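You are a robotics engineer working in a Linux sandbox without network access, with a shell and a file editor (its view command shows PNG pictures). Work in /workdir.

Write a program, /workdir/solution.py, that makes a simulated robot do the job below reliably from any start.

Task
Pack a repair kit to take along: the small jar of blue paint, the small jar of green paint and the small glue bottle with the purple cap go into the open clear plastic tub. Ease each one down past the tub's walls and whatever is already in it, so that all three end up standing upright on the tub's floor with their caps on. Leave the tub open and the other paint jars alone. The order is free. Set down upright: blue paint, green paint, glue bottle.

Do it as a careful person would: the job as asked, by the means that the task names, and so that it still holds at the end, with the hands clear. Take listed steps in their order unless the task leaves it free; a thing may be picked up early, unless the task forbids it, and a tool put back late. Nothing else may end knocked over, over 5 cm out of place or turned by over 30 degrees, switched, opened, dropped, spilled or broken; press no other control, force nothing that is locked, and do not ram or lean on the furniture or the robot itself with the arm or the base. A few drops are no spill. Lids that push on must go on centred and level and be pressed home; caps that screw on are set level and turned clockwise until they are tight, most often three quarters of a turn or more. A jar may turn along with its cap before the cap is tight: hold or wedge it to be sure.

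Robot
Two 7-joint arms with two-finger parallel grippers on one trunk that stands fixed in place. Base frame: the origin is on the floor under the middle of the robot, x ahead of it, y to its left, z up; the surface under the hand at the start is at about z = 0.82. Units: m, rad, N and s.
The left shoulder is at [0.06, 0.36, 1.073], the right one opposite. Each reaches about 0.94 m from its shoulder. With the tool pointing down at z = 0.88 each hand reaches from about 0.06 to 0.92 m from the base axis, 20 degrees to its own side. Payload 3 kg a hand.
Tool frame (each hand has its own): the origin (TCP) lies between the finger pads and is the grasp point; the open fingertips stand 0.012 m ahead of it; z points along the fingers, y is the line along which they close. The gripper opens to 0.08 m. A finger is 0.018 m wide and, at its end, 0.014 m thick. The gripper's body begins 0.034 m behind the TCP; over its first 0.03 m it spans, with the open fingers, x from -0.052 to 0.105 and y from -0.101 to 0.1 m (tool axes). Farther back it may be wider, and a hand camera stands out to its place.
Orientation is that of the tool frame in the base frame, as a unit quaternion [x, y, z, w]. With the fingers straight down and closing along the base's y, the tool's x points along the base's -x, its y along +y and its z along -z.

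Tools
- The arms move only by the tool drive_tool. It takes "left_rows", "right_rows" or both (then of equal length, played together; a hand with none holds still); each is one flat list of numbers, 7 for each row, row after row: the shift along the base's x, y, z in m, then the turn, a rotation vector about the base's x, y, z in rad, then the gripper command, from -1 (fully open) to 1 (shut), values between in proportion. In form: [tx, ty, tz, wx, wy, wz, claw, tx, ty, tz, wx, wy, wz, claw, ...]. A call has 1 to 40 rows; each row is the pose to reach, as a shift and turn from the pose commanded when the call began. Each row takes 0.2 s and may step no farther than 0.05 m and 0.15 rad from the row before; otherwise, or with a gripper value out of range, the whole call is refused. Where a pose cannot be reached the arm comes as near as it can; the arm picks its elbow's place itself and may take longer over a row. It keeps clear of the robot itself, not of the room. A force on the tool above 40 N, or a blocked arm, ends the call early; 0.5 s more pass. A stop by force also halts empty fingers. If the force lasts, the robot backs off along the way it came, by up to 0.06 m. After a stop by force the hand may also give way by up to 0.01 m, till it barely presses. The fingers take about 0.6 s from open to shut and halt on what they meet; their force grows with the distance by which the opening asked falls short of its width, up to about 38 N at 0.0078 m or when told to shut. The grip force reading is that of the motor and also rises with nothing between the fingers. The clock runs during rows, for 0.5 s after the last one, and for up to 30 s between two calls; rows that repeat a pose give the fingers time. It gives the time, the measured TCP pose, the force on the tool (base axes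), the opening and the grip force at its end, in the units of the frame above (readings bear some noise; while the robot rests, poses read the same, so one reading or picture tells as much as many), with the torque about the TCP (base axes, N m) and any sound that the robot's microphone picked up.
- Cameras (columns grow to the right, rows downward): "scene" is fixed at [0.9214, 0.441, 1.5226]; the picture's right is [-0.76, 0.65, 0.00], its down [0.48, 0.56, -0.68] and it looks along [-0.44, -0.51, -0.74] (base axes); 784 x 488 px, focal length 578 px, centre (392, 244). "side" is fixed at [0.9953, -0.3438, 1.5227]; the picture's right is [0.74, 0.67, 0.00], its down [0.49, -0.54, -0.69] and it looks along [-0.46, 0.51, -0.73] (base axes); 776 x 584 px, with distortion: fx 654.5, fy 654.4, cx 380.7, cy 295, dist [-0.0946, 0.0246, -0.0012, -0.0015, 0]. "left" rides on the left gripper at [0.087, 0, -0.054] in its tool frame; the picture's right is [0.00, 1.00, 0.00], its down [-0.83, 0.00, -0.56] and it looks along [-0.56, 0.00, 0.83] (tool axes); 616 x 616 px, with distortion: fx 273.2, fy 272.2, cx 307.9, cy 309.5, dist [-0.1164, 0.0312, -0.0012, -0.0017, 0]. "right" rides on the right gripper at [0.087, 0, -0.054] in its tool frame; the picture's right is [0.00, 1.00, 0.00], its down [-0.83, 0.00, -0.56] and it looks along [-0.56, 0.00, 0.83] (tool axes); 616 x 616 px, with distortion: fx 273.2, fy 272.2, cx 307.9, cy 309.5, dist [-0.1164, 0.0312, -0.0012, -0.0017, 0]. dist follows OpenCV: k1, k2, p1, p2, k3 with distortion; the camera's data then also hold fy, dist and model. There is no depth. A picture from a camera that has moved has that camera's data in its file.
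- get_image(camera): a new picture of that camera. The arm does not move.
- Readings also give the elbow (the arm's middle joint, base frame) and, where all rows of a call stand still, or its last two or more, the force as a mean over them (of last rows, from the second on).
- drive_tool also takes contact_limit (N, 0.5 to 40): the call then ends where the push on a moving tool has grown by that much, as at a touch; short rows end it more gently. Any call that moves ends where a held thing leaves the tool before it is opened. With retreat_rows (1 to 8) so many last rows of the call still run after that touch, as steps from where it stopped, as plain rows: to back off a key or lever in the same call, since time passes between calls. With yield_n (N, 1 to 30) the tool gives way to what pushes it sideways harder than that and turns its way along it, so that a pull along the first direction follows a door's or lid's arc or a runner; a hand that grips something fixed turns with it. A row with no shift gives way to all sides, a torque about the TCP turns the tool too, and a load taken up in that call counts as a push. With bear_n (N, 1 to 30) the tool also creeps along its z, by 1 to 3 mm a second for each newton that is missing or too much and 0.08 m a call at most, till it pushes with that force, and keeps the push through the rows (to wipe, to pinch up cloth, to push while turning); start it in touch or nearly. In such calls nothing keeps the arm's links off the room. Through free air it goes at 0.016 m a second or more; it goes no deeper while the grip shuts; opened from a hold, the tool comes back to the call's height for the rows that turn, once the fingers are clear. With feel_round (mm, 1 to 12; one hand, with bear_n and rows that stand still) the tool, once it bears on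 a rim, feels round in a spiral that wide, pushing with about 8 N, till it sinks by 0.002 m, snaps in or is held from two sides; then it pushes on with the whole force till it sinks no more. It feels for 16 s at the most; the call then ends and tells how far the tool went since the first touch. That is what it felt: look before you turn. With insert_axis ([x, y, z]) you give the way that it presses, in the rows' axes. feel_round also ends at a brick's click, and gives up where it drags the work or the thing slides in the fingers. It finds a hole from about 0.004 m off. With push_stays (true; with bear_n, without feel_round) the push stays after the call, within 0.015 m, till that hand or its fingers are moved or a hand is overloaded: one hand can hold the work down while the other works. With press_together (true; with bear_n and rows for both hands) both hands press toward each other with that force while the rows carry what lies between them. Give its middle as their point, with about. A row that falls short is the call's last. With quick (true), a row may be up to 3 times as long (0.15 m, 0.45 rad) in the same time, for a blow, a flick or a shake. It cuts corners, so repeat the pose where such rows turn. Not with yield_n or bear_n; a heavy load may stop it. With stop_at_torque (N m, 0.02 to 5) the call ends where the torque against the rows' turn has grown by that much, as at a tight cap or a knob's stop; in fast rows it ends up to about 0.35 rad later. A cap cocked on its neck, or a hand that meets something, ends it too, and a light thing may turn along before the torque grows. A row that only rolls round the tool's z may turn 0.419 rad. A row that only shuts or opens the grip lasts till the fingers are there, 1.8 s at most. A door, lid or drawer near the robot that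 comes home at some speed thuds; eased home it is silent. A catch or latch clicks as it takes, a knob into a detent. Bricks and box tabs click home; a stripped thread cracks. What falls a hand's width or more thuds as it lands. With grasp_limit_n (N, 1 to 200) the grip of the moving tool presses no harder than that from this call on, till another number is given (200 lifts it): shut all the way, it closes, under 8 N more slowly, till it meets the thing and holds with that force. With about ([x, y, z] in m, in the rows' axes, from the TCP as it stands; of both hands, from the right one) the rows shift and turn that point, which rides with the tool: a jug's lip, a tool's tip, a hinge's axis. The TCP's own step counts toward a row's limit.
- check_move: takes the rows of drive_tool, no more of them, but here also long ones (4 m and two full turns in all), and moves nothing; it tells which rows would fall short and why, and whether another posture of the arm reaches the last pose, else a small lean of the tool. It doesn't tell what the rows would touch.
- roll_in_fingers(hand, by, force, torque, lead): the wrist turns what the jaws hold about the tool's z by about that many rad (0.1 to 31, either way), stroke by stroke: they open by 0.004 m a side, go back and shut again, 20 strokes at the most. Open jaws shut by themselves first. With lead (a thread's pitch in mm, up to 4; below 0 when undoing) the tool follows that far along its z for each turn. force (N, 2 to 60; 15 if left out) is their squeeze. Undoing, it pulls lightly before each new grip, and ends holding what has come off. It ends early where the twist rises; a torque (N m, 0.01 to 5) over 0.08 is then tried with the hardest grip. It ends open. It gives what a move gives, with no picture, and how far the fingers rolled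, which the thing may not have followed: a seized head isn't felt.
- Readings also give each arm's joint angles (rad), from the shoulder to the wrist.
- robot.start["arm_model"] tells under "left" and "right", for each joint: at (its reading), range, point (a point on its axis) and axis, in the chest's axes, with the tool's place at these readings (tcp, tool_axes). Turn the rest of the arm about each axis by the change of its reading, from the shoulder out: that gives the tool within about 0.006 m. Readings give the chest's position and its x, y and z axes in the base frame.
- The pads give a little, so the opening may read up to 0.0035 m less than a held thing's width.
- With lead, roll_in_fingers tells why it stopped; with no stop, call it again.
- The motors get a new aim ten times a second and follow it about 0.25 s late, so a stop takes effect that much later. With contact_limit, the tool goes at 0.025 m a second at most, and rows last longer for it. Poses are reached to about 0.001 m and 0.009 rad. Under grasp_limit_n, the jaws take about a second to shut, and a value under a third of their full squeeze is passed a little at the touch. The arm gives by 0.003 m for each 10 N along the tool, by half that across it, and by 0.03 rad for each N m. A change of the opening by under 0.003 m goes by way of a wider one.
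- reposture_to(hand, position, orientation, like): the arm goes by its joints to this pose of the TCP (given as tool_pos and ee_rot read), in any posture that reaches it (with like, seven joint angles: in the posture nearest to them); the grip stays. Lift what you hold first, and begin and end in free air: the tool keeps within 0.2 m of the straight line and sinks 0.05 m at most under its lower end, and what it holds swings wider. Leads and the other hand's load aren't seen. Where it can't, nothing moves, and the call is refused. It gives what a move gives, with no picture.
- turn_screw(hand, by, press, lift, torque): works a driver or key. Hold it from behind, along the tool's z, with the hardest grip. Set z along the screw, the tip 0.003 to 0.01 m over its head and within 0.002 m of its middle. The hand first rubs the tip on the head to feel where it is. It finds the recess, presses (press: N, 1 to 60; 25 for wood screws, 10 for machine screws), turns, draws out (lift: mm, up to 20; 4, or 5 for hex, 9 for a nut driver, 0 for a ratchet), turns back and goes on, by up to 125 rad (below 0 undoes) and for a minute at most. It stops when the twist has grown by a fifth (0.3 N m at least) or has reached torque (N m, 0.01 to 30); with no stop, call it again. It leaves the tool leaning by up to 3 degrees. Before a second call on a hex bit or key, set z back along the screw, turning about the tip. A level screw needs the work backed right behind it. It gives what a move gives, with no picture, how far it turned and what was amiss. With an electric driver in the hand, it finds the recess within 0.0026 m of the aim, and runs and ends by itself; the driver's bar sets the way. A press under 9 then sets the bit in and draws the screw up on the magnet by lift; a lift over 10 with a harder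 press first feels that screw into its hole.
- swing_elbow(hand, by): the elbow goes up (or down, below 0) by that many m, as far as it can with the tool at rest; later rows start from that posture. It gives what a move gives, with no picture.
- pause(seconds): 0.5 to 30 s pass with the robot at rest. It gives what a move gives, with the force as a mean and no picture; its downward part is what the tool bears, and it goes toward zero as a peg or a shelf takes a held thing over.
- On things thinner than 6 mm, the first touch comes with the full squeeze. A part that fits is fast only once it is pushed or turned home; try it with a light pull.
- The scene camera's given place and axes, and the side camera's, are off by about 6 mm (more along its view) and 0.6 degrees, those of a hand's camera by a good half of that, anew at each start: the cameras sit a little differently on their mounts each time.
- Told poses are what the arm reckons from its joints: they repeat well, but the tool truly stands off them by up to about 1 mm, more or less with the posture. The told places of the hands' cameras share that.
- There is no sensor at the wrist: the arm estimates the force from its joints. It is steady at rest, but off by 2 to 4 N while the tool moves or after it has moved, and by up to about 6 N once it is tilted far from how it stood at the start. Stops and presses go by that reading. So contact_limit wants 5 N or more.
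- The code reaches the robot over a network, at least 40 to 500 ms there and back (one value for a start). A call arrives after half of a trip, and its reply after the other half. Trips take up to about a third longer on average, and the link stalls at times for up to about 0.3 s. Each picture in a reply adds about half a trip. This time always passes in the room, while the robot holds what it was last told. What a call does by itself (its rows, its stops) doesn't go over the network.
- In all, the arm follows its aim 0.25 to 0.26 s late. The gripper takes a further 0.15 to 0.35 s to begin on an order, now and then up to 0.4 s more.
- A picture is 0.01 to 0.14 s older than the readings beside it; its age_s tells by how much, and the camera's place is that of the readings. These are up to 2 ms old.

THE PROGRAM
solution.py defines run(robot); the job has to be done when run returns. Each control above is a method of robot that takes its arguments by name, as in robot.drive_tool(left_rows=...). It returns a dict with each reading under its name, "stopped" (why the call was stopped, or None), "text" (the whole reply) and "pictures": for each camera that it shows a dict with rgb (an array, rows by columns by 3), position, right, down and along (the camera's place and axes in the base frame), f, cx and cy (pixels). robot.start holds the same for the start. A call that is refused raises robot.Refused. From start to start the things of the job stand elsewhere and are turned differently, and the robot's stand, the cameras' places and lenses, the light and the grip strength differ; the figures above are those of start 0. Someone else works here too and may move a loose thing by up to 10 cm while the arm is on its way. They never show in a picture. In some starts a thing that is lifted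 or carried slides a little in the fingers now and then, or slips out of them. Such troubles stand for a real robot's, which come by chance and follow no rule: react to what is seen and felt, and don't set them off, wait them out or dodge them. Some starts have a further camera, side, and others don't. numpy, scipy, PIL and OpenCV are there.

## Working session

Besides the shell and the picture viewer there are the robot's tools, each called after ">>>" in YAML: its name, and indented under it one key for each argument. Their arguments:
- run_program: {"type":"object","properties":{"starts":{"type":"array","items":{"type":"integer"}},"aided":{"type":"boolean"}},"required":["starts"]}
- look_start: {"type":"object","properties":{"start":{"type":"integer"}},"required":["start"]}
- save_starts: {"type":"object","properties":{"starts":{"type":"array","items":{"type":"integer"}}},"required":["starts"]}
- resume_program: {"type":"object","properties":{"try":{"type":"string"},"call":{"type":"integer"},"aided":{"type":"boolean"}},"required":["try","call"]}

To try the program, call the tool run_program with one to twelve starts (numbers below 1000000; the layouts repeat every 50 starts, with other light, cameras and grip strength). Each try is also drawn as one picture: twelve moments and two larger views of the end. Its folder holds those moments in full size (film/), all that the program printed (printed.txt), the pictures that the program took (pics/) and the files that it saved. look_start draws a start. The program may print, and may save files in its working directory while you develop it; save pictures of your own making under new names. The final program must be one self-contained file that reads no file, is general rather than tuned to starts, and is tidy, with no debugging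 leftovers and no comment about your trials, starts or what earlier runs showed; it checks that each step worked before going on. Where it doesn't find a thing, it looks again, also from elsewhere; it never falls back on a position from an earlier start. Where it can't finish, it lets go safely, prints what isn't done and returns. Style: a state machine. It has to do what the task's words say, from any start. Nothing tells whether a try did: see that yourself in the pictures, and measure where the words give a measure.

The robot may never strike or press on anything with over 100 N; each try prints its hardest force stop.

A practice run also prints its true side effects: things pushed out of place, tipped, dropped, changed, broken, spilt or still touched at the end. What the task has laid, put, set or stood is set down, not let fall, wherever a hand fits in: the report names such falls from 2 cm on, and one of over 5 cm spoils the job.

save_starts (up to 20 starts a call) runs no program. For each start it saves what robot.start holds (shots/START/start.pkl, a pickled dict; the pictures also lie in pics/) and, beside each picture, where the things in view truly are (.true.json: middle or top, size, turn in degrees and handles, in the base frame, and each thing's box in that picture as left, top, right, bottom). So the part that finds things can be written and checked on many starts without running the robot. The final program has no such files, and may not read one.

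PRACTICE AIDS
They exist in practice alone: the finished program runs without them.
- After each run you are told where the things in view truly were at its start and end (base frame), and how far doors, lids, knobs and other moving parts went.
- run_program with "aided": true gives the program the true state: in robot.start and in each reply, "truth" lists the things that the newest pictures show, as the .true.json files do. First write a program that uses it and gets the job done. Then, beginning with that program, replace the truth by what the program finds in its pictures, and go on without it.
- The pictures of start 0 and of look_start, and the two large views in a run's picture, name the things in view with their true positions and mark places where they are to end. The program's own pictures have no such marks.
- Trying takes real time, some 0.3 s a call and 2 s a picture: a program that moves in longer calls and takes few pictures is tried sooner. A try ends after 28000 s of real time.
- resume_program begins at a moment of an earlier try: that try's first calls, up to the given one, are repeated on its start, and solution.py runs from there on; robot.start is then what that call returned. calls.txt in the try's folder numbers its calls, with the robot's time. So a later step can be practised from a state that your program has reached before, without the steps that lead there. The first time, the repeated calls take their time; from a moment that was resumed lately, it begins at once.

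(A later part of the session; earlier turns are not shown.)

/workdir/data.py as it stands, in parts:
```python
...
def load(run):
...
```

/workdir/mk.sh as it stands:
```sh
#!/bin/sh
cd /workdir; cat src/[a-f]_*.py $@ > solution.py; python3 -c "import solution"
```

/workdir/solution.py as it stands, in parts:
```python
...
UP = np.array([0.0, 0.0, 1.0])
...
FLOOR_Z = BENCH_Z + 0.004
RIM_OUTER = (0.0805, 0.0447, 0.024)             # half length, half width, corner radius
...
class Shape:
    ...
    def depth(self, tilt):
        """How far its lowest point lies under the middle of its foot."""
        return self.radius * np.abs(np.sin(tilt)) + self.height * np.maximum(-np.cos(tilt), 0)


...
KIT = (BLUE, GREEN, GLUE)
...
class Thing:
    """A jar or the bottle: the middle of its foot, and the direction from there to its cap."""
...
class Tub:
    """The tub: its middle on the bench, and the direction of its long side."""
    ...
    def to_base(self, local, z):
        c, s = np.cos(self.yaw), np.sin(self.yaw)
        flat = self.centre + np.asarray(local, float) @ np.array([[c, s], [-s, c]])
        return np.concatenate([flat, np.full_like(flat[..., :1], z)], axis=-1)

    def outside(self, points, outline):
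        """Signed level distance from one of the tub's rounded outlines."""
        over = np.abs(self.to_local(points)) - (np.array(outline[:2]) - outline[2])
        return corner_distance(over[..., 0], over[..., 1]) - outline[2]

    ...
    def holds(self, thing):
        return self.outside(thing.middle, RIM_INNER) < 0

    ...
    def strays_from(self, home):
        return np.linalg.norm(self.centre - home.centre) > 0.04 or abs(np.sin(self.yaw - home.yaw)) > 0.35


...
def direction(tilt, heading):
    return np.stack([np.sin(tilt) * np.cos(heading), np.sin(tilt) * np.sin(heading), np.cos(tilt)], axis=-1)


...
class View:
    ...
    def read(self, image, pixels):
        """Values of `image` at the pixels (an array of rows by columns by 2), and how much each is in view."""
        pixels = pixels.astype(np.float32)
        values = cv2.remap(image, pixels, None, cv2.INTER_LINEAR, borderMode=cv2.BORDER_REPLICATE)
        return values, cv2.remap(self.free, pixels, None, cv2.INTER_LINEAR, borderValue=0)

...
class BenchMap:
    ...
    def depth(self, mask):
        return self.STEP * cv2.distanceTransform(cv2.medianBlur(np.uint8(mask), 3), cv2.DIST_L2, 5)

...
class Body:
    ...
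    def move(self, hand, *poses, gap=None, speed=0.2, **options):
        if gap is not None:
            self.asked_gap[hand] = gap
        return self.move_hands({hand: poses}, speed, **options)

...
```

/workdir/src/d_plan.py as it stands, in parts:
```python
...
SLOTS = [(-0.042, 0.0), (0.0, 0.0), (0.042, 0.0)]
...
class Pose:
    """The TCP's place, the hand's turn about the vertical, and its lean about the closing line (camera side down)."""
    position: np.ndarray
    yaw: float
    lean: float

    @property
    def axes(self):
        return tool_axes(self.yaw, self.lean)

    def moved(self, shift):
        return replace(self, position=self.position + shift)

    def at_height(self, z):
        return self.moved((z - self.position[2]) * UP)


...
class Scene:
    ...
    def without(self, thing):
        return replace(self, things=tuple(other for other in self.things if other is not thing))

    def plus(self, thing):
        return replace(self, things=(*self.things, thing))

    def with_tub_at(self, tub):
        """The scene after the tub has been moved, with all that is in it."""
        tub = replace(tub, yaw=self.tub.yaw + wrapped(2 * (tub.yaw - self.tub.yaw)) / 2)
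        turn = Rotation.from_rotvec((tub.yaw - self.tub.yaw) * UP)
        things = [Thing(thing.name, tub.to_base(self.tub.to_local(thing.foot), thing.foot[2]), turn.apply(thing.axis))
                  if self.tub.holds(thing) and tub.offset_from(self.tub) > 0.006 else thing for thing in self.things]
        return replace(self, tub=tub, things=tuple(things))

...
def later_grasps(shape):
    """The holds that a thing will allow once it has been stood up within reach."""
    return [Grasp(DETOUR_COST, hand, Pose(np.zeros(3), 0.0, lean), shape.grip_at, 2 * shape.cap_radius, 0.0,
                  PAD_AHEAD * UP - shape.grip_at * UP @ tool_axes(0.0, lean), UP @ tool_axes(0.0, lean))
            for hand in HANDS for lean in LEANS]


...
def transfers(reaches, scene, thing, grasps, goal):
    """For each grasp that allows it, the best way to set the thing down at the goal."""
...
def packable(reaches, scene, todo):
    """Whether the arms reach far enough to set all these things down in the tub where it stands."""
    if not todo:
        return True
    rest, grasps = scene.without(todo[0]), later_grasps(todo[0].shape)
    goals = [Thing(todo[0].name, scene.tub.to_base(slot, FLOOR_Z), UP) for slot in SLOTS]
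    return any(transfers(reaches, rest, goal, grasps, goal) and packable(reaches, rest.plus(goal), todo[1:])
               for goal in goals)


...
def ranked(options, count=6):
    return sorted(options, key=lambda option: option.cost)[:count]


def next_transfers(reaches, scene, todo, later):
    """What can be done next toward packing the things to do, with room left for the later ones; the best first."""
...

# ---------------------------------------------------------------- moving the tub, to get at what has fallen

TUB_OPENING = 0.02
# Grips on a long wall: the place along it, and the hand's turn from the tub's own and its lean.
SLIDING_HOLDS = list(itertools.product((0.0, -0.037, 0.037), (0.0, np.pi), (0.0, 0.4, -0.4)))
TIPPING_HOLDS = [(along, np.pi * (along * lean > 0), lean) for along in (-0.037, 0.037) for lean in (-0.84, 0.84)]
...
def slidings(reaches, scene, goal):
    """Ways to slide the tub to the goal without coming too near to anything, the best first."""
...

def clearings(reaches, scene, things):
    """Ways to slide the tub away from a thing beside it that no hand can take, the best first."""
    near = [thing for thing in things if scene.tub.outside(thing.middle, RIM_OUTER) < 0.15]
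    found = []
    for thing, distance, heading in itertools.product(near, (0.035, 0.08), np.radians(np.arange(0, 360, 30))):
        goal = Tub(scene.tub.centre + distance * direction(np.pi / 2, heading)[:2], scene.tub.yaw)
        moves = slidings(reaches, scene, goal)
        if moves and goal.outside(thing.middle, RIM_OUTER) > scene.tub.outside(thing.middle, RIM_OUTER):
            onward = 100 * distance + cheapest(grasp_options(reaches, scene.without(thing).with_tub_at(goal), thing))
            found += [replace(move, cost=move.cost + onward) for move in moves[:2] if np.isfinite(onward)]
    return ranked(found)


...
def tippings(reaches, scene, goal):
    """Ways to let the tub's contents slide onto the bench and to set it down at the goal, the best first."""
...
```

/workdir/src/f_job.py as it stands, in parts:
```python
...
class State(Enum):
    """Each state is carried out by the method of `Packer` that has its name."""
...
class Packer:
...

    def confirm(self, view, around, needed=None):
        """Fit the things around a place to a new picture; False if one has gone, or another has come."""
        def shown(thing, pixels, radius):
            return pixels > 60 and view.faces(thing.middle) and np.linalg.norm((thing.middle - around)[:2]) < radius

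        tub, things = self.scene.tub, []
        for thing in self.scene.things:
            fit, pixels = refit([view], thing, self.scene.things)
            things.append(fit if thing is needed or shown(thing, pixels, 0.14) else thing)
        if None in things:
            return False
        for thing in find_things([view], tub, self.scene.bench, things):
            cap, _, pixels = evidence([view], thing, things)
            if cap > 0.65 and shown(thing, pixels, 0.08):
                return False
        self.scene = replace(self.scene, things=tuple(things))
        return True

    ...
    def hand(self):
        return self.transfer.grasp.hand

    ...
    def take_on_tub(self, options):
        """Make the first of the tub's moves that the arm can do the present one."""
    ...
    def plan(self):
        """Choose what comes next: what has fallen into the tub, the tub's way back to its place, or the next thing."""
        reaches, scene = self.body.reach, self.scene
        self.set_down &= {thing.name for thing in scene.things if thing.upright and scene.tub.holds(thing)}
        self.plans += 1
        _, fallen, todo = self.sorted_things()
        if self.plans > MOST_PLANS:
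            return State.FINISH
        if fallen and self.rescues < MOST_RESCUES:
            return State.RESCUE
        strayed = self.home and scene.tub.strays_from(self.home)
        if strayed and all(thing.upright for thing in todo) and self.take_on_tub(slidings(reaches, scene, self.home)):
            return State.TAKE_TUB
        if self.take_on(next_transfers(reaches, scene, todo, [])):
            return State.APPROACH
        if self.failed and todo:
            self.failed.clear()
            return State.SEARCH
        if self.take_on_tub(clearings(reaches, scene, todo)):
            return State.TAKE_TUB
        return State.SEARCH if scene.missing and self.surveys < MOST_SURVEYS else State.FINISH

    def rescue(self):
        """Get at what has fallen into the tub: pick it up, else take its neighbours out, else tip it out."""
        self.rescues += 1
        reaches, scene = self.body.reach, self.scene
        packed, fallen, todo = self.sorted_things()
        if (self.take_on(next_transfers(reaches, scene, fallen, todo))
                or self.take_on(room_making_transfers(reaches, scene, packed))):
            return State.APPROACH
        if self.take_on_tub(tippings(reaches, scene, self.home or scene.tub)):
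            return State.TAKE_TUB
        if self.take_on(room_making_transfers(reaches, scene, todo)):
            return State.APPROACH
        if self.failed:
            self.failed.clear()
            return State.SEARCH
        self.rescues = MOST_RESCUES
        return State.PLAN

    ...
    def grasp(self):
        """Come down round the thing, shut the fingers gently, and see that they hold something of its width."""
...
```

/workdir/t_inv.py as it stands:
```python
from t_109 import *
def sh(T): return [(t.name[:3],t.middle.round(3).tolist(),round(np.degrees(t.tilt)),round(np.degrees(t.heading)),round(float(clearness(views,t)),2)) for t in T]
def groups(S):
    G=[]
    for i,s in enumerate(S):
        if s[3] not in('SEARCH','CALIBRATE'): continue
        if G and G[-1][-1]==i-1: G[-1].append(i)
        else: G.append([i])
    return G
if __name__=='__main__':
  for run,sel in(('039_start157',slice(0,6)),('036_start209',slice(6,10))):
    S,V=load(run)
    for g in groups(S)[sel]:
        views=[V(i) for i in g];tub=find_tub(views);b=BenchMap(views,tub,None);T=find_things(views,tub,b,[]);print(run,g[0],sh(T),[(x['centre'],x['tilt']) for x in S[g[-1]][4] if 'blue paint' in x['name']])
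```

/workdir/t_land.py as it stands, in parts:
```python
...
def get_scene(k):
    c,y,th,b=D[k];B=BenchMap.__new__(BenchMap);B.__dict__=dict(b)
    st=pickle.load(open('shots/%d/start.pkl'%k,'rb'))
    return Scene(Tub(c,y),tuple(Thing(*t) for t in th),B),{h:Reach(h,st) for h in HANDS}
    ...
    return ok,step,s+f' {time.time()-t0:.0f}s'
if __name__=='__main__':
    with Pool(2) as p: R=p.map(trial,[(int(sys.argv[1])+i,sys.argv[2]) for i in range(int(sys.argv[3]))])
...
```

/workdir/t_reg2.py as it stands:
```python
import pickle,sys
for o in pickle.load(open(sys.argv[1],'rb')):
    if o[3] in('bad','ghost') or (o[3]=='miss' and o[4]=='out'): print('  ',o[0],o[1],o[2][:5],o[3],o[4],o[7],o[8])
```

```bash
cd /workdir && python3 - <<'EOF'
def sub(path, old, new):
    s = open(path).read()
    assert s.count(old) == 1, (path, old, s.count(old))
    open(path, "w").write(s.replace(old, new))
D,F="src/d_plan.py","src/f_job.py"
sub(D,'''    rest, grasps = scene.without(todo[0]), later_grasps(todo[0].shape)
    goals = [Thing(todo[0].name, scene.tub.to_base(slot, FLOOR_Z), UP) for slot in SLOTS]
    return any(transfers(reaches, rest, goal, grasps, goal) and packable(reaches, rest.plus(goal), todo[1:])
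               for goal in goals)
''','''    rest = replace(scene, things=tuple(thing for thing in scene.things if thing not in todo))
    goals = [Thing(todo[0].name, scene.tub.to_base(slot, FLOOR_Z), UP) for slot in SLOTS]
    return any(transfers(reaches, rest, goal, later_grasps(goal.shape), goal)
               and packable(reaches, rest.plus(goal), todo[1:]) for goal in goals)
''')
sub(D,"moving the tub, to get at what has fallen","moving the tub, to reach it or to get at what has fallen"[:0]+"moving the tub")
sub(D,"TUB_OPENING = 0.02\n","TUB_OPENING = 0.02\nNUDGE = 0.033                   # by so much the tub can be moved and still be in its place\n")
sub(D,"itertools.product(near, (0.035, 0.08),","itertools.product(near, (NUDGE, 0.08),")
sub(D,'''def clearings(''','''def fetchings(reaches, scene, todo, home):
    """Ways to draw the tub from its home so near that the things can be packed, the best first."""
    found = []
    for heading in np.radians(np.arange(120, 241, 30)):
        goal = Tub(home.centre + NUDGE * direction(np.pi / 2, heading)[:2], home.yaw)
        if packable(reaches, scene.with_tub_at(goal), todo):
            onward = 200 * min(np.linalg.norm(goal.middle - reach.shoulder) for reach in reaches.values())
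            found += [replace(move, cost=move.cost + onward) for move in slidings(reaches, scene, goal)[:2]]
    return ranked(found)


def clearings(''')
sub(F,'''    def confirm(self''','''    @property
    def berth(self):
        """Where the tub belongs: where it stands, unless a hand has taken it too far from its home."""
        return self.home if self.home and self.scene.tub.strays_from(self.home) else self.scene.tub

    def confirm(self''')
sub(F,'''        strayed = self.home and scene.tub.strays_from(self.home)
        if strayed and all(thing.upright for thing in todo) and self.take_on_tub(slidings(reaches, scene, self.home)):
            return State.TAKE_TUB
''','''        strayed = self.berth is not scene.tub
        if strayed and all(thing.upright for thing in todo) and self.take_on_tub(slidings(reaches, scene, self.berth)):
            return State.TAKE_TUB
        too_far = not strayed and not packable(reaches, scene, todo)
        if too_far and self.take_on_tub(fetchings(reaches, scene, todo, self.home or scene.tub)):
            return State.TAKE_TUB
''')
sub(F,"tippings(reaches, scene, self.home or scene.tub)","tippings(reaches, scene, self.berth)")
sub(F,'''"""Choose what comes next: what has fallen into the tub, the tub's way back to its place, or the next thing."""''','''"""Choose what comes next: what has fallen into the tub, a move of the tub, or the next thing."""''')
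EOF
./mk.sh; awk 'length>120' solution.py; cat > t_far2.py <<'EOF'
from t_land import *
def one(a):
    key,x,y,yaw=a;sc,reaches=get_scene(key);sc=replace(sc,tub=Tub(np.array([x,y]),np.radians(yaw)));home=sc.tub;s=f'{a} ';rng=np.random.default_rng(1)
    sc.bench.flat|=sc.tub.outside(sc.bench.grid,RIM_OUTER)<.03;sc.bench.clear=sc.bench.depth(sc.bench.flat)
    if min(sc.tub.outside(t.middle,RIM_OUTER) for t in sc.things)<.03: return 'skip',s
    for step in range(10):
        todo=[t for t in map(sc.named,KIT) if not sc.tub.holds(t)]
        if not todo: return 'ok' if 'tub' not in s else 'ok+tub',s
        if not packable(reaches,sc,todo):
            m=fetchings(reaches,sc,todo,home)
            if m:
                d=(m[0].place.position-m[0].pick.position)[:2];s+=f'[tub {m[0].hand[0]} {d.round(3)}]';sc=sc.with_tub_at(Tub(sc.tub.centre+d,sc.tub.yaw));continue
            s+='[nofetch]'
        t=next(next_transfers(reaches,sc,todo,[]),None)
        if t is None: return 'FAIL',s
        s+=f'[{t.thing.name[:3]} {t.grasp.hand[0]} c{t.cost:.0f} {np.degrees(t.place.lean):.0f}{"" if sc.tub.holds(t.goal) else " relay"}]';sc=sc.without(t.thing).plus(t.goal)
    return 'LOOP',s
if __name__=='__main__':
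    A=[(key,x,y,w) for key,y in((19,-.06),(1,0.),(1,.06),(15,.12),(15,.18)) for x in eval(sys.argv[1]) for w in range(0,180,15)]
    with Pool(2) as p: R=p.map(one,A,1)
    import collections;print(collections.Counter(r[0] for r in R));pickle.dump(R,open('far.pkl','wb'))
    for r in R:
        if r[0] in('FAIL','LOOP') or 'nofetch' in r[1]: print(*r)
EOF
time python3 t_far2.py "(.82,.84)"
```

```text
Counter({'ok': 112, 'ok+tub': 8})
real	3m16.028s
user	6m4.575s
sys	0m18.772s
```

```bash
cd /workdir && python3 -c "
import pickle
for r in pickle.load(open('far.pkl','rb')):
    if r[0]=='ok+tub': print(r[1])"; time python3 t_far2.py "(.85,)"; python3 -c "
import pickle
for r in pickle.load(open('far.pkl','rb')):
    if r[0]=='ok+tub': print(r[1])"
```

```text
(19, 0.84, -0.06, 90) [tub r [-0.029 -0.016]][blu l c8 25][gre r c4 10][glu r c1 18]
(19, 0.84, -0.06, 105) [tub l [-0.029 -0.016]][blu l c9 25][gre r c6 10][glu r c1 18]
(1, 0.82, 0.0, 90) [tub l [-0.029  0.016]][blu l c6 10][gre r c5 10][glu r c2 25]
(1, 0.84, 0.0, 0) [tub l [-0.029  0.016]][blu l c7 18][gre r c6 10][glu r c4 33]
(1, 0.84, 0.0, 90) [tub l [-0.029  0.016]][blu l c10 10][gre r c6 18][glu r c1 18]
(1, 0.84, 0.06, 75) [tub r [-0.029  0.016]][blu l c14 10][gre r c10 25][glu r c3 33]
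(1, 0.84, 0.06, 90) [tub l [-0.029  0.016]][blu l c20 10][gre r c4 10 relay][gre l c5 10][glu r c2 25]
(15, 0.84, 0.12, 75) [tub l [-0.029  0.016]][blu l c14 -0][gre l c12 25][glu r c3 33]
Counter({'ok': 47, 'ok+tub': 12, 'FAIL': 1})
ok (19, 0.85, -0.06, 120) [blu l c107 25][nofetch][gre r c7 25][glu r c3 25]
FAIL (1, 0.85, 0.0, 90) [nofetch][blu l c103 25][nofetch][glu r c102 25][nofetch]
ok (1, 0.85, 0.06, 150) [blu l c43 10][gre l c30 33][nofetch][glu r c9 -0 relay][nofetch][glu l c8 33]
ok (1, 0.85, 0.06, 165) [blu l c43 10][gre l c30 33][nofetch][glu r c9 -0 relay][nofetch][glu l c9 33]
(19, 0.85, -0.06, 90) [tub r [-0.029 -0.016]][blu l c9 33][gre r c5 10][glu r c1 18]
(19, 0.85, -0.06, 105) [tub l [-0.033  0.   ]][blu l c12 25][gre r c5 18][glu r c1 18]
(1, 0.85, 0.0, 0) [tub l [-0.029  0.016]][blu l c9 25][gre r c7 10][glu r c5 33]
(1, 0.85, 0.0, 15) [tub l [-0.029  0.016]][blu l c11 18][gre r c9 10][glu r c7 -33]
(1, 0.85, 0.0, 75) [tub r [-0.029  0.016]][blu l c10 18][gre r c9 18][glu r c4 33]
(1, 0.85, 0.0, 105) [tub l [-0.029  0.016]][blu l c21 18][gre r c4 10 relay][gre l c5 10][glu r c2 25]
(1, 0.85, 0.0, 165) [tub r [-0.029  0.016]][blu l c11 10][gre r c9 18][glu r c4 33]
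(1, 0.85, 0.06, 75) [tub r [-0.033  0.   ]][blu l c24 18][gre r c23 25][glu r c5 33]
(1, 0.85, 0.06, 90) [tub l [-0.029  0.016]][blu l c21 10][gre r c4 10 relay][gre l c5 10][glu r c2 25]
(15, 0.85, 0.12, 60) [tub l [-0.029  0.016]][blu l c12 10][gre l c11 25][glu l c4 33]
(15, 0.85, 0.12, 75) [tub l [-0.029  0.016]][blu l c22 10][gre r c4 10 relay][gre l c7 10][glu r c4 33]
(15, 0.85, 0.12, 90) [tub l [-0.029  0.016]][blu l c11 10][gre l c11 25][glu l c4 33]
real	2m18.183s
user	4m15.502s
sys	0m13.530s
```

```bash
cd /workdir && time python3 t_reg.py out9.pkl && python3 t_reg2.py out9.pkl | cut -c1-160 | head -20
```

```text
1.28 [(('', '', 'ghost'), 3), (('in', 'odd', 'bad'), 4), (('in', 'odd', 'miss'), 32), (('in', 'odd', 'ok'), 143), (('out', 'odd', 'miss'), 9), (('out', 'odd', 'ok'), 567)]
   035_start151 72 green miss out [] [0.91  0.147 0.847]
   035_start151 164 green miss out [] [0.91  0.145 0.847]
   035_start151 203 green miss out [] [0.91  0.145 0.847]
   035_start154 12 blue  bad in (array([ 0.626, -0.017,  0.855]), 32, 0.55) [ 0.628 -0.011  0.849]
   035_start155 23 green bad in (array([ 0.676, -0.005,  0.855]), 30, 0.42) [ 0.673 -0.013  0.849]
   035_start157 60 blue  miss out [] [0.743 0.263 0.837]
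   035_start157 80 blue  miss out [] [0.745 0.194 0.837]
   035_start157 101 blue  miss out [] [0.745 0.194 0.837]
   035_start157 107 blue  miss out [] [0.745 0.194 0.837]
   035_start157 113 blue  miss out [] [0.745 0.194 0.837]
   035_start157 128 blue  miss out [] [0.745 0.194 0.837]
   036_start201 66 blue  bad in (array([0.741, 0.107, 0.855]), 19, 0.62) [0.742 0.1   0.849]
   036_start212 12 blue  bad in (array([0.732, 0.122, 0.855]), 20, 0.6) [0.736 0.115 0.849]
   036_start216 47 other ghost  (array([0.946, 0.444, 0.837]), 90) None
   036_start216 53 other ghost  (array([0.946, 0.445, 0.837]), 90) None
   036_start216 95 other ghost  (array([0.946, 0.445, 0.837]), 90) None
real	3m19.735s
user	6m21.108s
sys	0m4.170s
```

```bash
cd /workdir
./mk.sh harness.py && echo built
```

```text
built
```

>>> run_program:
  starts: [36,86,136,186,236,286]
  aided: true

```text
start 36: the program ran to its end; ended at 223 s after 113 calls; force stops 0; side effects: none; picture: runs/046_start36/film.png
truly, at the start (base frame, m): slate blue paint pot middle [0.8, 0.3, 0.845], turned -90.0 degrees; carry box top [0.84, 0.123, 0.824], turned -111.0 degrees; moss green paint pot middle [0.8, -0.08, 0.845], turned -90.0 degrees; super glue bottle middle [0.76, -0.18, 0.862], turned -90.0 degrees; super glue cap middle [0.76, -0.18, 0.892], turned -90.0 degrees; moss green pot lid middle [0.8, -0.08, 0.868], turned -90.0 degrees; yellow ochre pot lid middle [0.76, 0.4, 0.868], turned -90.0 degrees; slate blue pot lid middle [0.8, 0.3, 0.868], turned -90.0 degrees; yellow ochre paint pot middle [0.76, 0.4, 0.845], turned -90.0 degrees; storage tub middle [0.84, 0.123, 0.85], turned -111.0 degrees
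truly, at the end (base frame, m): slate blue paint pot middle [0.822, 0.181, 0.849], turned -48.0 degrees; carry box top [0.809, 0.142, 0.824], turned -110.0 degrees; moss green paint pot middle [0.809, 0.144, 0.849], turned -130.0 degrees; super glue bottle middle [0.794, 0.103, 0.866], turned -70.0 degrees; yellow ochre pot lid middle [0.76, 0.4, 0.868], turned -90.0 degrees; yellow ochre paint pot middle [0.76, 0.4, 0.845], turned -90.0 degrees; lid middle [0.78, -0.45, 0.833], turned -90.0 degrees
truly, parts that move: primer spray button slides from 0 (shut) to 3 (open) mm: -0 at the start, -0 to -0 on the way, -0 at the end
All three stand in the tub.

start 86: the program ran to its end; ended at 178 s after 90 calls; force stops 0; side effects: none; picture: runs/046_start86/film.png
truly, at the start (base frame, m): slate blue paint pot middle [0.8, 0.3, 0.845], turned -90.0 degrees; carry box top [0.84, 0.123, 0.824], turned -111.0 degrees; moss green paint pot middle [0.8, -0.08, 0.845], turned -90.0 degrees; super glue bottle middle [0.76, -0.18, 0.862], turned -90.0 degrees; super glue cap middle [0.76, -0.18, 0.892], turned -90.0 degrees; yellow ochre pot lid middle [0.76, 0.4, 0.868], turned -90.0 degrees; slate blue pot lid middle [0.8, 0.3, 0.868], turned -90.0 degrees; yellow ochre paint pot middle [0.76, 0.4, 0.845], turned -90.0 degrees; moss green pot lid middle [0.8, -0.08, 0.868], turned -90.0 degrees; storage tub middle [0.84, 0.123, 0.85], turned -111.0 degrees; lid middle [0.78, -0.45, 0.833], turned -90.0 degrees; pigment dish middle [0.95, -0.19, 0.826], turned -90.0 degrees
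truly, at the end (base frame, m): slate blue paint pot middle [0.825, 0.179, 0.849], turned -49.0 degrees; carry box top [0.811, 0.14, 0.824], turned -111.0 degrees; moss green paint pot middle [0.811, 0.141, 0.849], turned 21.0 degrees; super glue bottle middle [0.794, 0.101, 0.866], turned -80.0 degrees; yellow ochre pot lid middle [0.76, 0.4, 0.868], turned -90.0 degrees; yellow ochre paint pot middle [0.76, 0.4, 0.845], turned -90.0 degrees; lid middle [0.78, -0.45, 0.833], turned -90.0 degrees
truly, parts that move: primer spray button slides from 0 (shut) to 3 (open) mm: -0 at the start, -0 to -0 on the way, -0 at the end
All three stand in the tub.

start 136: the program ran to its end; ended at 183 s after 90 calls; force stops 0; side effects: none; picture: runs/046_start136/film.png
truly, at the start (base frame, m): slate blue paint pot middle [0.8, 0.3, 0.845], turned -90.0 degrees; carry box top [0.84, 0.123, 0.824], turned -111.0 degrees; moss green paint pot middle [0.8, -0.08, 0.845], turned -90.0 degrees; super glue bottle middle [0.76, -0.18, 0.862], turned -90.0 degrees; super glue cap middle [0.76, -0.18, 0.892], turned -90.0 degrees; moss green pot lid middle [0.8, -0.08, 0.868], turned -90.0 degrees; yellow ochre pot lid middle [0.76, 0.4, 0.868], turned -90.0 degrees; slate blue pot lid middle [0.8, 0.3, 0.868], turned -90.0 degrees; yellow ochre paint pot middle [0.76, 0.4, 0.845], turned -90.0 degrees
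truly, at the end (base frame, m): slate blue paint pot middle [0.826, 0.179, 0.849], turned -51.0 degrees; carry box top [0.81, 0.14, 0.824], turned -111.0 degrees; moss green paint pot middle [0.809, 0.14, 0.849], turned 19.0 degrees; super glue bottle middle [0.795, 0.102, 0.866], turned -79.0 degrees; yellow ochre pot lid middle [0.76, 0.4, 0.868], turned -90.0 degrees; yellow ochre paint pot middle [0.76, 0.4, 0.845], turned -90.0 degrees; lid middle [0.78, -0.45, 0.833], turned -90.0 degrees
truly, parts that move: primer spray button slides from 0 (shut) to 3 (open) mm: -0 at the start, -0 to -0 on the way, -0 at the end
All three stand in the tub.

start 186: the program ran to its end; ended at 232 s after 113 calls; force stops 0; side effects: none; picture: runs/046_start186/film.png
truly, at the start (base frame, m): slate blue paint pot middle [0.8, 0.3, 0.845], turned -90.0 degrees; carry box top [0.84, 0.123, 0.824], turned -111.0 degrees; moss green paint pot middle [0.8, -0.08, 0.845], turned -90.0 degrees; super glue bottle middle [0.76, -0.18, 0.862], turned -90.0 degrees; super glue cap middle [0.76, -0.18, 0.892], turned -90.0 degrees; moss green pot lid middle [0.8, -0.08, 0.868], turned -90.0 degrees; lid middle [0.78, -0.45, 0.833], turned -90.0 degrees; pigment dish middle [0.95, -0.19, 0.826], turned -90.0 degrees; primer spray button middle [0.98, -0.485, 0.972], slid to -0.0 (shut 0.0, open 0.003)
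truly, at the end (base frame, m): slate blue paint pot middle [0.823, 0.181, 0.849], turned -49.0 degrees; carry box top [0.81, 0.141, 0.824], turned -109.0 degrees; moss green paint pot middle [0.809, 0.142, 0.849], turned -30.0 degrees; super glue bottle middle [0.796, 0.104, 0.866], turned -70.0 degrees; yellow ochre pot lid middle [0.76, 0.4, 0.868], turned -90.0 degrees; yellow ochre paint pot middle [0.76, 0.4, 0.845], turned -90.0 degrees; lid middle [0.78, -0.45, 0.833], turned -90.0 degrees
truly, parts that move: primer spray button slides from 0 (shut) to 3 (open) mm: -0 at the start, -0 to -0 on the way, -0 at the end
All three stand in the tub.

start 236: the program ran to its end; ended at 188 s after 90 calls; force stops 0; side effects: none; picture: runs/046_start236/film.png
truly, at the start (base frame, m): slate blue paint pot middle [0.8, 0.3, 0.845], turned -90.0 degrees; carry box top [0.84, 0.123, 0.824], turned -111.0 degrees; moss green paint pot middle [0.8, -0.08, 0.845], turned -90.0 degrees; super glue bottle middle [0.76, -0.18, 0.862], turned -90.0 degrees; super glue cap middle [0.76, -0.18, 0.892], turned -90.0 degrees; moss green pot lid middle [0.8, -0.08, 0.868], turned -90.0 degrees; lid middle [0.78, -0.45, 0.833], turned -90.0 degrees; yellow ochre pot lid middle [0.76, 0.4, 0.868], turned -90.0 degrees; slate blue pot lid middle [0.8, 0.3, 0.868], turned -90.0 degrees; yellow ochre paint pot middle [0.76, 0.4, 0.845], turned -90.0 degrees; pigment dish middle [0.95, -0.19, 0.826], turned -90.0 degrees; primer spray button middle [0.98, -0.485, 0.972], slid to -0.0 (shut 0.0, open 0.003); scouring sponge middle [0.98, -0.38, 0.836]
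truly, at the end (base frame, m): slate blue paint pot middle [0.823, 0.179, 0.849], turned -49.0 degrees; carry box top [0.809, 0.141, 0.824], turned -110.0 degrees; moss green paint pot middle [0.809, 0.141, 0.849], turned 19.0 degrees; super glue bottle middle [0.793, 0.102, 0.866], turned -70.0 degrees; yellow ochre pot lid middle [0.76, 0.4, 0.868], turned -90.0 degrees; yellow ochre paint pot middle [0.76, 0.4, 0.845], turned -90.0 degrees; lid middle [0.78, -0.45, 0.833], turned -90.0 degrees
truly, parts that move: primer spray button slides from 0 (shut) to 3 (open) mm: -0 at the start, -0 to -0 on the way, -0 at the end
All three stand in the tub.

start 286: the program ran to its end; ended at 724 s after 356 calls; force stops 0; side effects: none; picture: runs/046_start286/film.png
truly, at the start (base frame, m): slate blue paint pot middle [0.8, 0.3, 0.845], turned -90.0 degrees; carry box top [0.84, 0.123, 0.824], turned -111.0 degrees; moss green paint pot middle [0.8, -0.08, 0.845], turned -90.0 degrees; super glue bottle middle [0.76, -0.18, 0.862], turned -90.0 degrees; super glue cap middle [0.76, -0.18, 0.892], turned -90.0 degrees; slate blue pot lid middle [0.8, 0.3, 0.868], turned -90.0 degrees; yellow ochre pot lid middle [0.76, 0.4, 0.868], turned -90.0 degrees; yellow ochre paint pot middle [0.76, 0.4, 0.845], turned -90.0 degrees; moss green pot lid middle [0.8, -0.08, 0.868], turned -90.0 degrees; storage tub middle [0.84, 0.123, 0.85], turned -111.0 degrees
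truly, at the end (base frame, m): slate blue paint pot middle [0.825, 0.178, 0.849], turned -9.0 degrees; carry box top [0.811, 0.14, 0.824], turned -110.0 degrees; moss green paint pot middle [0.809, 0.139, 0.849], turned 87.0 degrees; super glue bottle middle [0.795, 0.099, 0.866], turned -72.0 degrees; yellow ochre pot lid middle [0.76, 0.4, 0.868], turned -90.0 degrees; yellow ochre paint pot middle [0.76, 0.4, 0.845], turned -90.0 degrees; lid middle [0.78, -0.45, 0.833], turned -90.0 degrees
truly, parts that move: primer spray button slides from 0 (shut) to 3 (open) mm: -0 at the start, -0 to -0 on the way, -0 at the end; height gauge head slides from 0 (shut) to 95 (open) mm: 60 at the start, 60 to 60 on the way, 60 at the end
The blue paint has slipped out of the fingers.
The green paint has slipped out of the fingers.
The green paint has slipped out of the fingers.
The green paint has slipped out of the fingers.
The blue paint has slipped out of the fingers.
All three stand in the tub.
```

```bash
cd /workdir && for s in 36 86 136 186 236 286; do echo "$s: tub moves $(grep -c '> TAKE_TUB' runs/046_start$s/log.txt), first survey: $(grep CALIBRATE runs/046_start$s/log.txt | cut -d' ' -f2-4), tracebacks $(grep -c Traceback runs/046_start$s/log.txt)"; done; ./mk.sh && md5sum solution.py && wc -l solution.py && awk 'length>120' solution.py | wc -l; grep -c -E "pickle|truth|harness|open\(" solution.py; cp solution.py old/solution_final.py; rm -rf old/src_v10; cp -r src old/src_v10
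```

```text
36: tub moves 1, first survey: CALIBRATE > INSPECT, tracebacks 0
86: tub moves 1, first survey: CALIBRATE > INSPECT, tracebacks 0
136: tub moves 1, first survey: CALIBRATE > INSPECT, tracebacks 0
186: tub moves 1, first survey: CALIBRATE > INSPECT, tracebacks 0
236: tub moves 1, first survey: CALIBRATE > INSPECT, tracebacks 0
286: tub moves 6, first survey: CALIBRATE > INSPECT, tracebacks 0
56929deb0da67fd6bb54795c49fb0e86  solution.py
1897 solution.py
0
0
```

>>> run_program:
  starts: [40,41,42,43,44,45,46,47,48,49]

```text
start 40: the program ran to its end; ended at 128 s after 71 calls; force stops 0; side effects: none; picture: runs/047_start40/film.png
truly, at the start (base frame, m): slate blue paint pot middle [0.7, 0.2, 0.845], turned -90.0 degrees; carry box top [0.687, 0.061, 0.824], turned 47.0 degrees; moss green paint pot middle [0.7, -0.18, 0.845], turned -90.0 degrees; super glue bottle middle [0.66, -0.28, 0.862], turned -90.0 degrees; yellow ochre pot lid middle [0.66, 0.3, 0.868], turned -90.0 degrees; slate blue pot lid middle [0.7, 0.2, 0.868], turned -90.0 degrees; yellow ochre paint pot middle [0.66, 0.3, 0.845], turned -90.0 degrees; super glue cap middle [0.66, -0.28, 0.892], turned -90.0 degrees; moss green pot lid middle [0.7, -0.18, 0.868], turned -90.0 degrees; storage tub middle [0.687, 0.061, 0.85], turned 47.0 degrees
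truly, at the end (base frame, m): slate blue paint pot middle [0.688, 0.061, 0.849], turned -90.0 degrees; carry box top [0.687, 0.061, 0.824], turned 47.0 degrees; moss green paint pot middle [0.658, 0.03, 0.849], turned -60.0 degrees; super glue bottle middle [0.715, 0.09, 0.866], turned -60.0 degrees; lid middle [0.68, -0.55, 0.833], turned -90.0 degrees; yellow ochre pot lid middle [0.66, 0.3, 0.868], turned -90.0 degrees; yellow ochre paint pot middle [0.66, 0.3, 0.845], turned -90.0 degrees
All three stand in the tub.

start 41: the program ran to its end; ended at 135 s after 72 calls; force stops 0; side effects: none; picture: runs/047_start41/film.png
truly, at the start (base frame, m): slate blue paint pot middle [0.75, 0.2, 0.845], turned -90.0 degrees; carry box top [0.72, -0.019, 0.824], turned 47.0 degrees; moss green paint pot middle [0.75, -0.18, 0.845], turned -90.0 degrees; super glue bottle middle [0.71, -0.28, 0.862], turned -90.0 degrees; super glue cap middle [0.71, -0.28, 0.892], turned -90.0 degrees; moss green pot lid middle [0.75, -0.18, 0.868], turned -90.0 degrees; slate blue pot lid middle [0.75, 0.2, 0.868], turned -90.0 degrees; yellow ochre pot lid middle [0.71, 0.3, 0.868], turned -90.0 degrees; storage tub middle [0.72, -0.019, 0.85], turned 47.0 degrees; yellow ochre paint pot middle [0.71, 0.3, 0.845], turned -90.0 degrees; lid middle [0.73, -0.55, 0.833], turned -90.0 degrees; pigment dish middle [0.9, -0.29, 0.826], turned -90.0 degrees; primer spray button middle [0.93, -0.585, 0.972], slid to -0.0 (shut 0.0, open 0.003)
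truly, at the end (base frame, m): slate blue paint pot middle [0.72, -0.019, 0.849], turned -110.0 degrees; carry box top [0.72, -0.019, 0.824], turned 47.0 degrees; moss green paint pot middle [0.691, -0.049, 0.849], turned -60.0 degrees; super glue bottle middle [0.749, 0.011, 0.866], turned -70.0 degrees; lid middle [0.73, -0.55, 0.833], turned -90.0 degrees; yellow ochre pot lid middle [0.71, 0.3, 0.868], turned -90.0 degrees; yellow ochre paint pot middle [0.71, 0.3, 0.845], turned -90.0 degrees
truly, parts that move: primer spray button slides from 0 (shut) to 3 (open) mm: -0 at the start, -0 to -0 on the way, -0 at the end
All three stand in the tub.

start 42: the program ran to its end; ended at 151 s after 72 calls; force stops 0; side effects: none; picture: runs/047_start42/film.png
truly, at the start (base frame, m): slate blue paint pot middle [0.75, 0.25, 0.845], turned -90.0 degrees; carry box top [0.639, -0.061, 0.824], turned -85.0 degrees; moss green paint pot middle [0.75, -0.13, 0.845], turned -90.0 degrees; super glue bottle middle [0.71, -0.23, 0.862], turned -90.0 degrees; super glue cap middle [0.71, -0.23, 0.892], turned -90.0 degrees; yellow ochre pot lid middle [0.71, 0.35, 0.868], turned -90.0 degrees; slate blue pot lid middle [0.75, 0.25, 0.868], turned -90.0 degrees; yellow ochre paint pot middle [0.71, 0.35, 0.845], turned -90.0 degrees; moss green pot lid middle [0.75, -0.13, 0.868], turned -90.0 degrees; storage tub middle [0.639, -0.061, 0.85], turned -85.0 degrees; lid middle [0.73, -0.5, 0.833], turned -90.0 degrees; pigment dish middle [0.9, -0.24, 0.826], turned -90.0 degrees; primer spray button middle [0.93, -0.535, 0.972], slid to -0.0 (shut 0.0, open 0.003)
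truly, at the end (base frame, m): slate blue paint pot middle [0.637, -0.061, 0.849], turned -120.0 degrees; carry box top [0.639, -0.061, 0.824], turned -85.0 degrees; moss green paint pot middle [0.634, -0.02, 0.849], turned -40.0 degrees; super glue bottle middle [0.642, -0.104, 0.866], turned -50.0 degrees; yellow ochre pot lid middle [0.71, 0.35, 0.868], turned -90.0 degrees; lid middle [0.73, -0.5, 0.833], turned -90.0 degrees; yellow ochre paint pot middle [0.71, 0.35, 0.845], turned -90.0 degrees
truly, parts that move: primer spray button slides from 0 (shut) to 3 (open) mm: -0 at the start, -0 to -0 on the way, -0 at the end
All three stand in the tub.

start 43: the program ran to its end; ended at 127 s after 71 calls; force stops 0; side effects: none; picture: runs/047_start43/film.png
truly, at the start (base frame, m): slate blue paint pot middle [0.75, 0.3, 0.845], turned -90.0 degrees; carry box top [0.725, 0.164, 0.824], turned 154.0 degrees; moss green paint pot middle [0.75, -0.08, 0.845], turned -90.0 degrees; super glue bottle middle [0.71, -0.18, 0.862], turned -90.0 degrees; super glue cap middle [0.71, -0.18, 0.892], turned -90.0 degrees; yellow ochre pot lid middle [0.71, 0.4, 0.868], turned -90.0 degrees; slate blue pot lid middle [0.75, 0.3, 0.868], turned -90.0 degrees; yellow ochre paint pot middle [0.71, 0.4, 0.845], turned -90.0 degrees; moss green pot lid middle [0.75, -0.08, 0.868], turned -90.0 degrees; storage tub middle [0.725, 0.164, 0.85], turned 154.0 degrees; pigment dish middle [0.9, -0.19, 0.826], turned -90.0 degrees; lid middle [0.73, -0.45, 0.833], turned -90.0 degrees; primer spray button middle [0.93, -0.485, 0.972], slid to -0.0 (shut 0.0, open 0.003); brown paint dish middle [0.99, -0.19, 0.826], turned -90.0 degrees;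 scouring sponge middle [0.93, -0.38, 0.836]
truly, at the end (base frame, m): slate blue paint pot middle [0.726, 0.162, 0.849], turned -70.0 degrees; carry box top [0.725, 0.163, 0.824], turned 153.0 degrees; moss green paint pot middle [0.761, 0.143, 0.849], turned -71.0 degrees; super glue bottle middle [0.687, 0.182, 0.866], turned -70.0 degrees; yellow ochre pot lid middle [0.71, 0.4, 0.868], turned -90.0 degrees; yellow ochre paint pot middle [0.71, 0.4, 0.845], turned -90.0 degrees; lid middle [0.73, -0.45, 0.833], turned -90.0 degrees; super glue cap middle [0.687, 0.182, 0.896], turned -70.0 degrees
truly, parts that move: primer spray button slides from 0 (shut) to 3 (open) mm: -0 at the start, -0 to -0 on the way, -0 at the end
All three stand in the tub.

start 44: the program ran to its end; ended at 156 s after 84 calls; force stops 0; side effects: none; picture: runs/047_start44/film.png
truly, at the start (base frame, m): slate blue paint pot middle [0.7, 0.25, 0.845], turned -90.0 degrees; carry box top [0.703, 0.022, 0.824], turned 111.0 degrees; moss green paint pot middle [0.7, -0.13, 0.845], turned -90.0 degrees; super glue bottle middle [0.66, -0.23, 0.862], turned -90.0 degrees; yellow ochre pot lid middle [0.66, 0.35, 0.868], turned -90.0 degrees; slate blue pot lid middle [0.7, 0.25, 0.868], turned -90.0 degrees; super glue cap middle [0.66, -0.23, 0.892], turned -90.0 degrees; yellow ochre paint pot middle [0.66, 0.35, 0.845], turned -90.0 degrees; moss green pot lid middle [0.7, -0.13, 0.868], turned -90.0 degrees; lid middle [0.68, -0.5, 0.833], turned -90.0 degrees; storage tub middle [0.703, 0.022, 0.85], turned 111.0 degrees; rusty model barrier middle [0.85, 0.51, 0.829], turned -90.0 degrees; pencil middle [0.94, 0.315, 0.824], turned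 2.0 degrees; pigment dish middle [0.85, -0.24, 0.826], turned -90.0 degrees; glued barrier rail middle [0.94, 0.109, 0.836], turned -106.0 degrees; glued barrier post middle [0.966, 0.175, 0.832], turned -106.0 degrees
truly, at the end (base frame, m): slate blue paint pot middle [0.718, -0.018, 0.849], turned -150.0 degrees; carry box top [0.703, 0.022, 0.824], turned 111.0 degrees; moss green paint pot middle [0.704, 0.021, 0.849], turned -40.0 degrees; super glue bottle middle [0.682, 0.061, 0.866], turned -31.0 degrees; yellow ochre pot lid middle [0.66, 0.35, 0.868], turned -90.0 degrees; lid middle [0.68, -0.5, 0.833], turned -90.0 degrees; yellow ochre paint pot middle [0.66, 0.35, 0.845], turned -90.0 degrees; primer spray button middle [0.88, -0.535, 0.972], slid to -0.0 (shut 0.0, open 0.003)
truly, parts that move: primer spray button slides from 0 (shut) to 3 (open) mm: -0 at the start, -0 to -0 on the way, -0 at the end
All three stand in the tub.

start 45: the program ran to its end; ended at 134 s after 71 calls; force stops 0; side effects: none; picture: runs/047_start45/film.png
truly, at the start (base frame, m): slate blue paint pot middle [0.7, 0.25, 0.845], turned -90.0 degrees; carry box top [0.675, 0.121, 0.824], turned 137.0 degrees; moss green paint pot middle [0.7, -0.13, 0.845], turned -90.0 degrees; super glue bottle middle [0.66, -0.23, 0.862], turned -90.0 degrees; super glue cap middle [0.66, -0.23, 0.892], turned -90.0 degrees; moss green pot lid middle [0.7, -0.13, 0.868], turned -90.0 degrees; yellow ochre pot lid middle [0.66, 0.35, 0.868], turned -90.0 degrees; yellow ochre paint pot middle [0.66, 0.35, 0.845], turned -90.0 degrees; slate blue pot lid middle [0.7, 0.25, 0.868], turned -90.0 degrees; storage tub middle [0.675, 0.121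, 0.85], turned 137.0 degrees; pigment dish middle [0.85, -0.24, 0.826], turned -90.0 degrees; brown paint dish middle [0.94, -0.24, 0.826], turned -90.0 degrees; lid middle [0.68, -0.5, 0.833], turned -90.0 degrees
truly, at the end (base frame, m): slate blue paint pot middle [0.675, 0.121, 0.849], turned -80.0 degrees; carry box top [0.675, 0.122, 0.824], turned 136.0 degrees; moss green paint pot middle [0.644, 0.149, 0.849], turned -120.0 degrees; super glue bottle middle [0.703, 0.093, 0.866], turned -110.0 degrees; yellow ochre pot lid middle [0.66, 0.35, 0.868], turned -90.0 degrees; lid middle [0.68, -0.5, 0.833], turned -90.0 degrees; yellow ochre paint pot middle [0.66, 0.35, 0.845], turned -90.0 degrees; moss green pot lid middle [0.644, 0.149, 0.872], turned -120.0 degrees; primer spray button middle [0.88, -0.535, 0.972], slid to -0.0 (shut 0.0, open 0.003)
truly, parts that move: primer spray button slides from 0 (shut) to 3 (open) mm: -0 at the start, -0 to -0 on the way, -0 at the end
All three stand in the tub.

start 46: the program ran to its end; ended at 142 s after 72 calls; force stops 0; side effects: none; picture: runs/047_start46/film.png
truly, at the start (base frame, m): slate blue paint pot middle [0.7, 0.25, 0.845], turned -90.0 degrees; carry box top [0.744, -0.01, 0.824], turned 96.0 degrees; moss green paint pot middle [0.7, -0.13, 0.845], turned -90.0 degrees; super glue bottle middle [0.66, -0.23, 0.862], turned -90.0 degrees; super glue cap middle [0.66, -0.23, 0.892], turned -90.0 degrees; yellow ochre pot lid middle [0.66, 0.35, 0.868], turned -90.0 degrees; slate blue pot lid middle [0.7, 0.25, 0.868], turned -90.0 degrees; moss green pot lid middle [0.7, -0.13, 0.868], turned -90.0 degrees; yellow ochre paint pot middle [0.66,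 0.35, 0.845], turned -90.0 degrees; storage tub middle [0.744, -0.01, 0.85], turned 96.0 degrees
truly, at the end (base frame, m): slate blue paint pot middle [0.737, 0.03, 0.849], turned -131.0 degrees; carry box top [0.742, -0.01, 0.824], turned 96.0 degrees; moss green paint pot middle [0.741, -0.008, 0.849], turned -50.0 degrees; super glue bottle middle [0.747, -0.05, 0.866], turned -50.0 degrees; yellow ochre pot lid middle [0.66, 0.35, 0.868], turned -90.0 degrees; lid middle [0.68, -0.5, 0.833], turned -90.0 degrees; yellow ochre paint pot middle [0.66, 0.35, 0.845], turned -90.0 degrees
All three stand in the tub.

start 47: the program ran to its end; ended at 149 s after 71 calls; force stops 0; side effects: none; picture: runs/047_start47/film.png
truly, at the start (base frame, m): slate blue paint pot middle [0.75, 0.25, 0.845], turned -90.0 degrees; carry box top [0.758, 0.085, 0.824], turned -136.0 degrees; moss green paint pot middle [0.75, -0.13, 0.845], turned -90.0 degrees; super glue bottle middle [0.71, -0.23, 0.862], turned -90.0 degrees; super glue cap middle [0.71, -0.23, 0.892], turned -90.0 degrees; moss green pot lid middle [0.75, -0.13, 0.868], turned -90.0 degrees; yellow ochre pot lid middle [0.71, 0.35, 0.868], turned -90.0 degrees; slate blue pot lid middle [0.75, 0.25, 0.868], turned -90.0 degrees; yellow ochre paint pot middle [0.71, 0.35, 0.845], turned -90.0 degrees; pigment dish middle [0.9, -0.24, 0.826], turned -90.0 degrees; storage tub middle [0.758, 0.085, 0.85], turned -136.0 degrees; lid middle [0.73, -0.5, 0.833], turned -90.0 degrees
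truly, at the end (base frame, m): slate blue paint pot middle [0.787, 0.117, 0.849], turned -69.0 degrees; carry box top [0.758, 0.088, 0.824], turned -135.0 degrees; moss green paint pot middle [0.727, 0.059, 0.849], turned -60.0 degrees; super glue bottle middle [0.757, 0.086, 0.866], turned -70.0 degrees; yellow ochre pot lid middle [0.71, 0.35, 0.868], turned -90.0 degrees; lid middle [0.73, -0.5, 0.833], turned -90.0 degrees; yellow ochre paint pot middle [0.71, 0.35, 0.845], turned -90.0 degrees
All three stand in the tub.

start 48: the program ran to its end; ended at 133 s after 72 calls; force stops 0; side effects: none; picture: runs/047_start48/film.png
truly, at the start (base frame, m): slate blue paint pot middle [0.8, 0.25, 0.845], turned -90.0 degrees; carry box top [0.772, 0.015, 0.824], turned 24.0 degrees; moss green paint pot middle [0.8, -0.13, 0.845], turned -90.0 degrees; super glue bottle middle [0.76, -0.23, 0.862], turned -90.0 degrees; yellow ochre pot lid middle [0.76, 0.35, 0.868], turned -90.0 degrees; yellow ochre paint pot middle [0.76, 0.35, 0.845], turned -90.0 degrees; slate blue pot lid middle [0.8, 0.25, 0.868], turned -90.0 degrees; super glue cap middle [0.76, -0.23, 0.892], turned -90.0 degrees; storage tub middle [0.772, 0.015, 0.85], turned 24.0 degrees; moss green pot lid middle [0.8, -0.13, 0.868], turned -90.0 degrees
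truly, at the end (base frame, m): slate blue paint pot middle [0.771, 0.016, 0.849], turned -110.0 degrees; carry box top [0.772, 0.015, 0.824], turned 24.0 degrees; moss green paint pot middle [0.733, -0.001, 0.849], turned -76.0 degrees; super glue bottle middle [0.809, 0.032, 0.866], turned -80.0 degrees; yellow ochre pot lid middle [0.76, 0.35, 0.868], turned -90.0 degrees; lid middle [0.78, -0.5, 0.833], turned -90.0 degrees; yellow ochre paint pot middle [0.76, 0.35, 0.845], turned -90.0 degrees
truly, parts that move: primer spray button slides from 0 (shut) to 3 (open) mm: -0 at the start, -0 to -0 on the way, -0 at the end
All three stand in the tub.

start 49: the program ran to its end; ended at 142 s after 71 calls; force stops 0; side effects: none; picture: runs/047_start49/film.png
truly, at the start (base frame, m): slate blue paint pot middle [0.7, 0.3, 0.845], turned -90.0 degrees; carry box top [0.685, 0.147, 0.824], turned -95.0 degrees; moss green paint pot middle [0.7, -0.08, 0.845], turned -90.0 degrees; super glue bottle middle [0.66, -0.18, 0.862], turned -90.0 degrees; super glue cap middle [0.66, -0.18, 0.892], turned -90.0 degrees; moss green pot lid middle [0.7, -0.08, 0.868], turned -90.0 degrees; yellow ochre pot lid middle [0.66, 0.4, 0.868], turned -90.0 degrees; slate blue pot lid middle [0.7, 0.3, 0.868], turned -90.0 degrees; yellow ochre paint pot middle [0.66, 0.4, 0.845], turned -90.0 degrees; storage tub middle [0.685, 0.147, 0.85], turned -95.0 degrees; pigment dish middle [0.85, -0.19, 0.826], turned -90.0 degrees; lid middle [0.68, -0.45, 0.833], turned -90.0 degrees
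truly, at the end (base frame, m): slate blue paint pot middle [0.685, 0.147, 0.849], turned -100.0 degrees; carry box top [0.685, 0.147, 0.824], turned -95.0 degrees; moss green paint pot middle [0.688, 0.189, 0.849], turned -100.0 degrees; super glue bottle middle [0.682, 0.104, 0.866], turned -60.0 degrees; yellow ochre pot lid middle [0.66, 0.4, 0.868], turned -90.0 degrees; yellow ochre paint pot middle [0.66, 0.4, 0.845], turned -90.0 degrees; lid middle [0.68, -0.45, 0.833], turned -90.0 degrees; moss green pot lid middle [0.688, 0.189, 0.872], turned -100.0 degrees; primer spray button middle [0.88, -0.485, 0.972], slid to -0.0 (shut 0.0, open 0.003)
truly, parts that move: primer spray button slides from 0 (shut) to 3 (open) mm: -0 at the start, -0 to -0 on the way, -0 at the end
All three stand in the tub.
```

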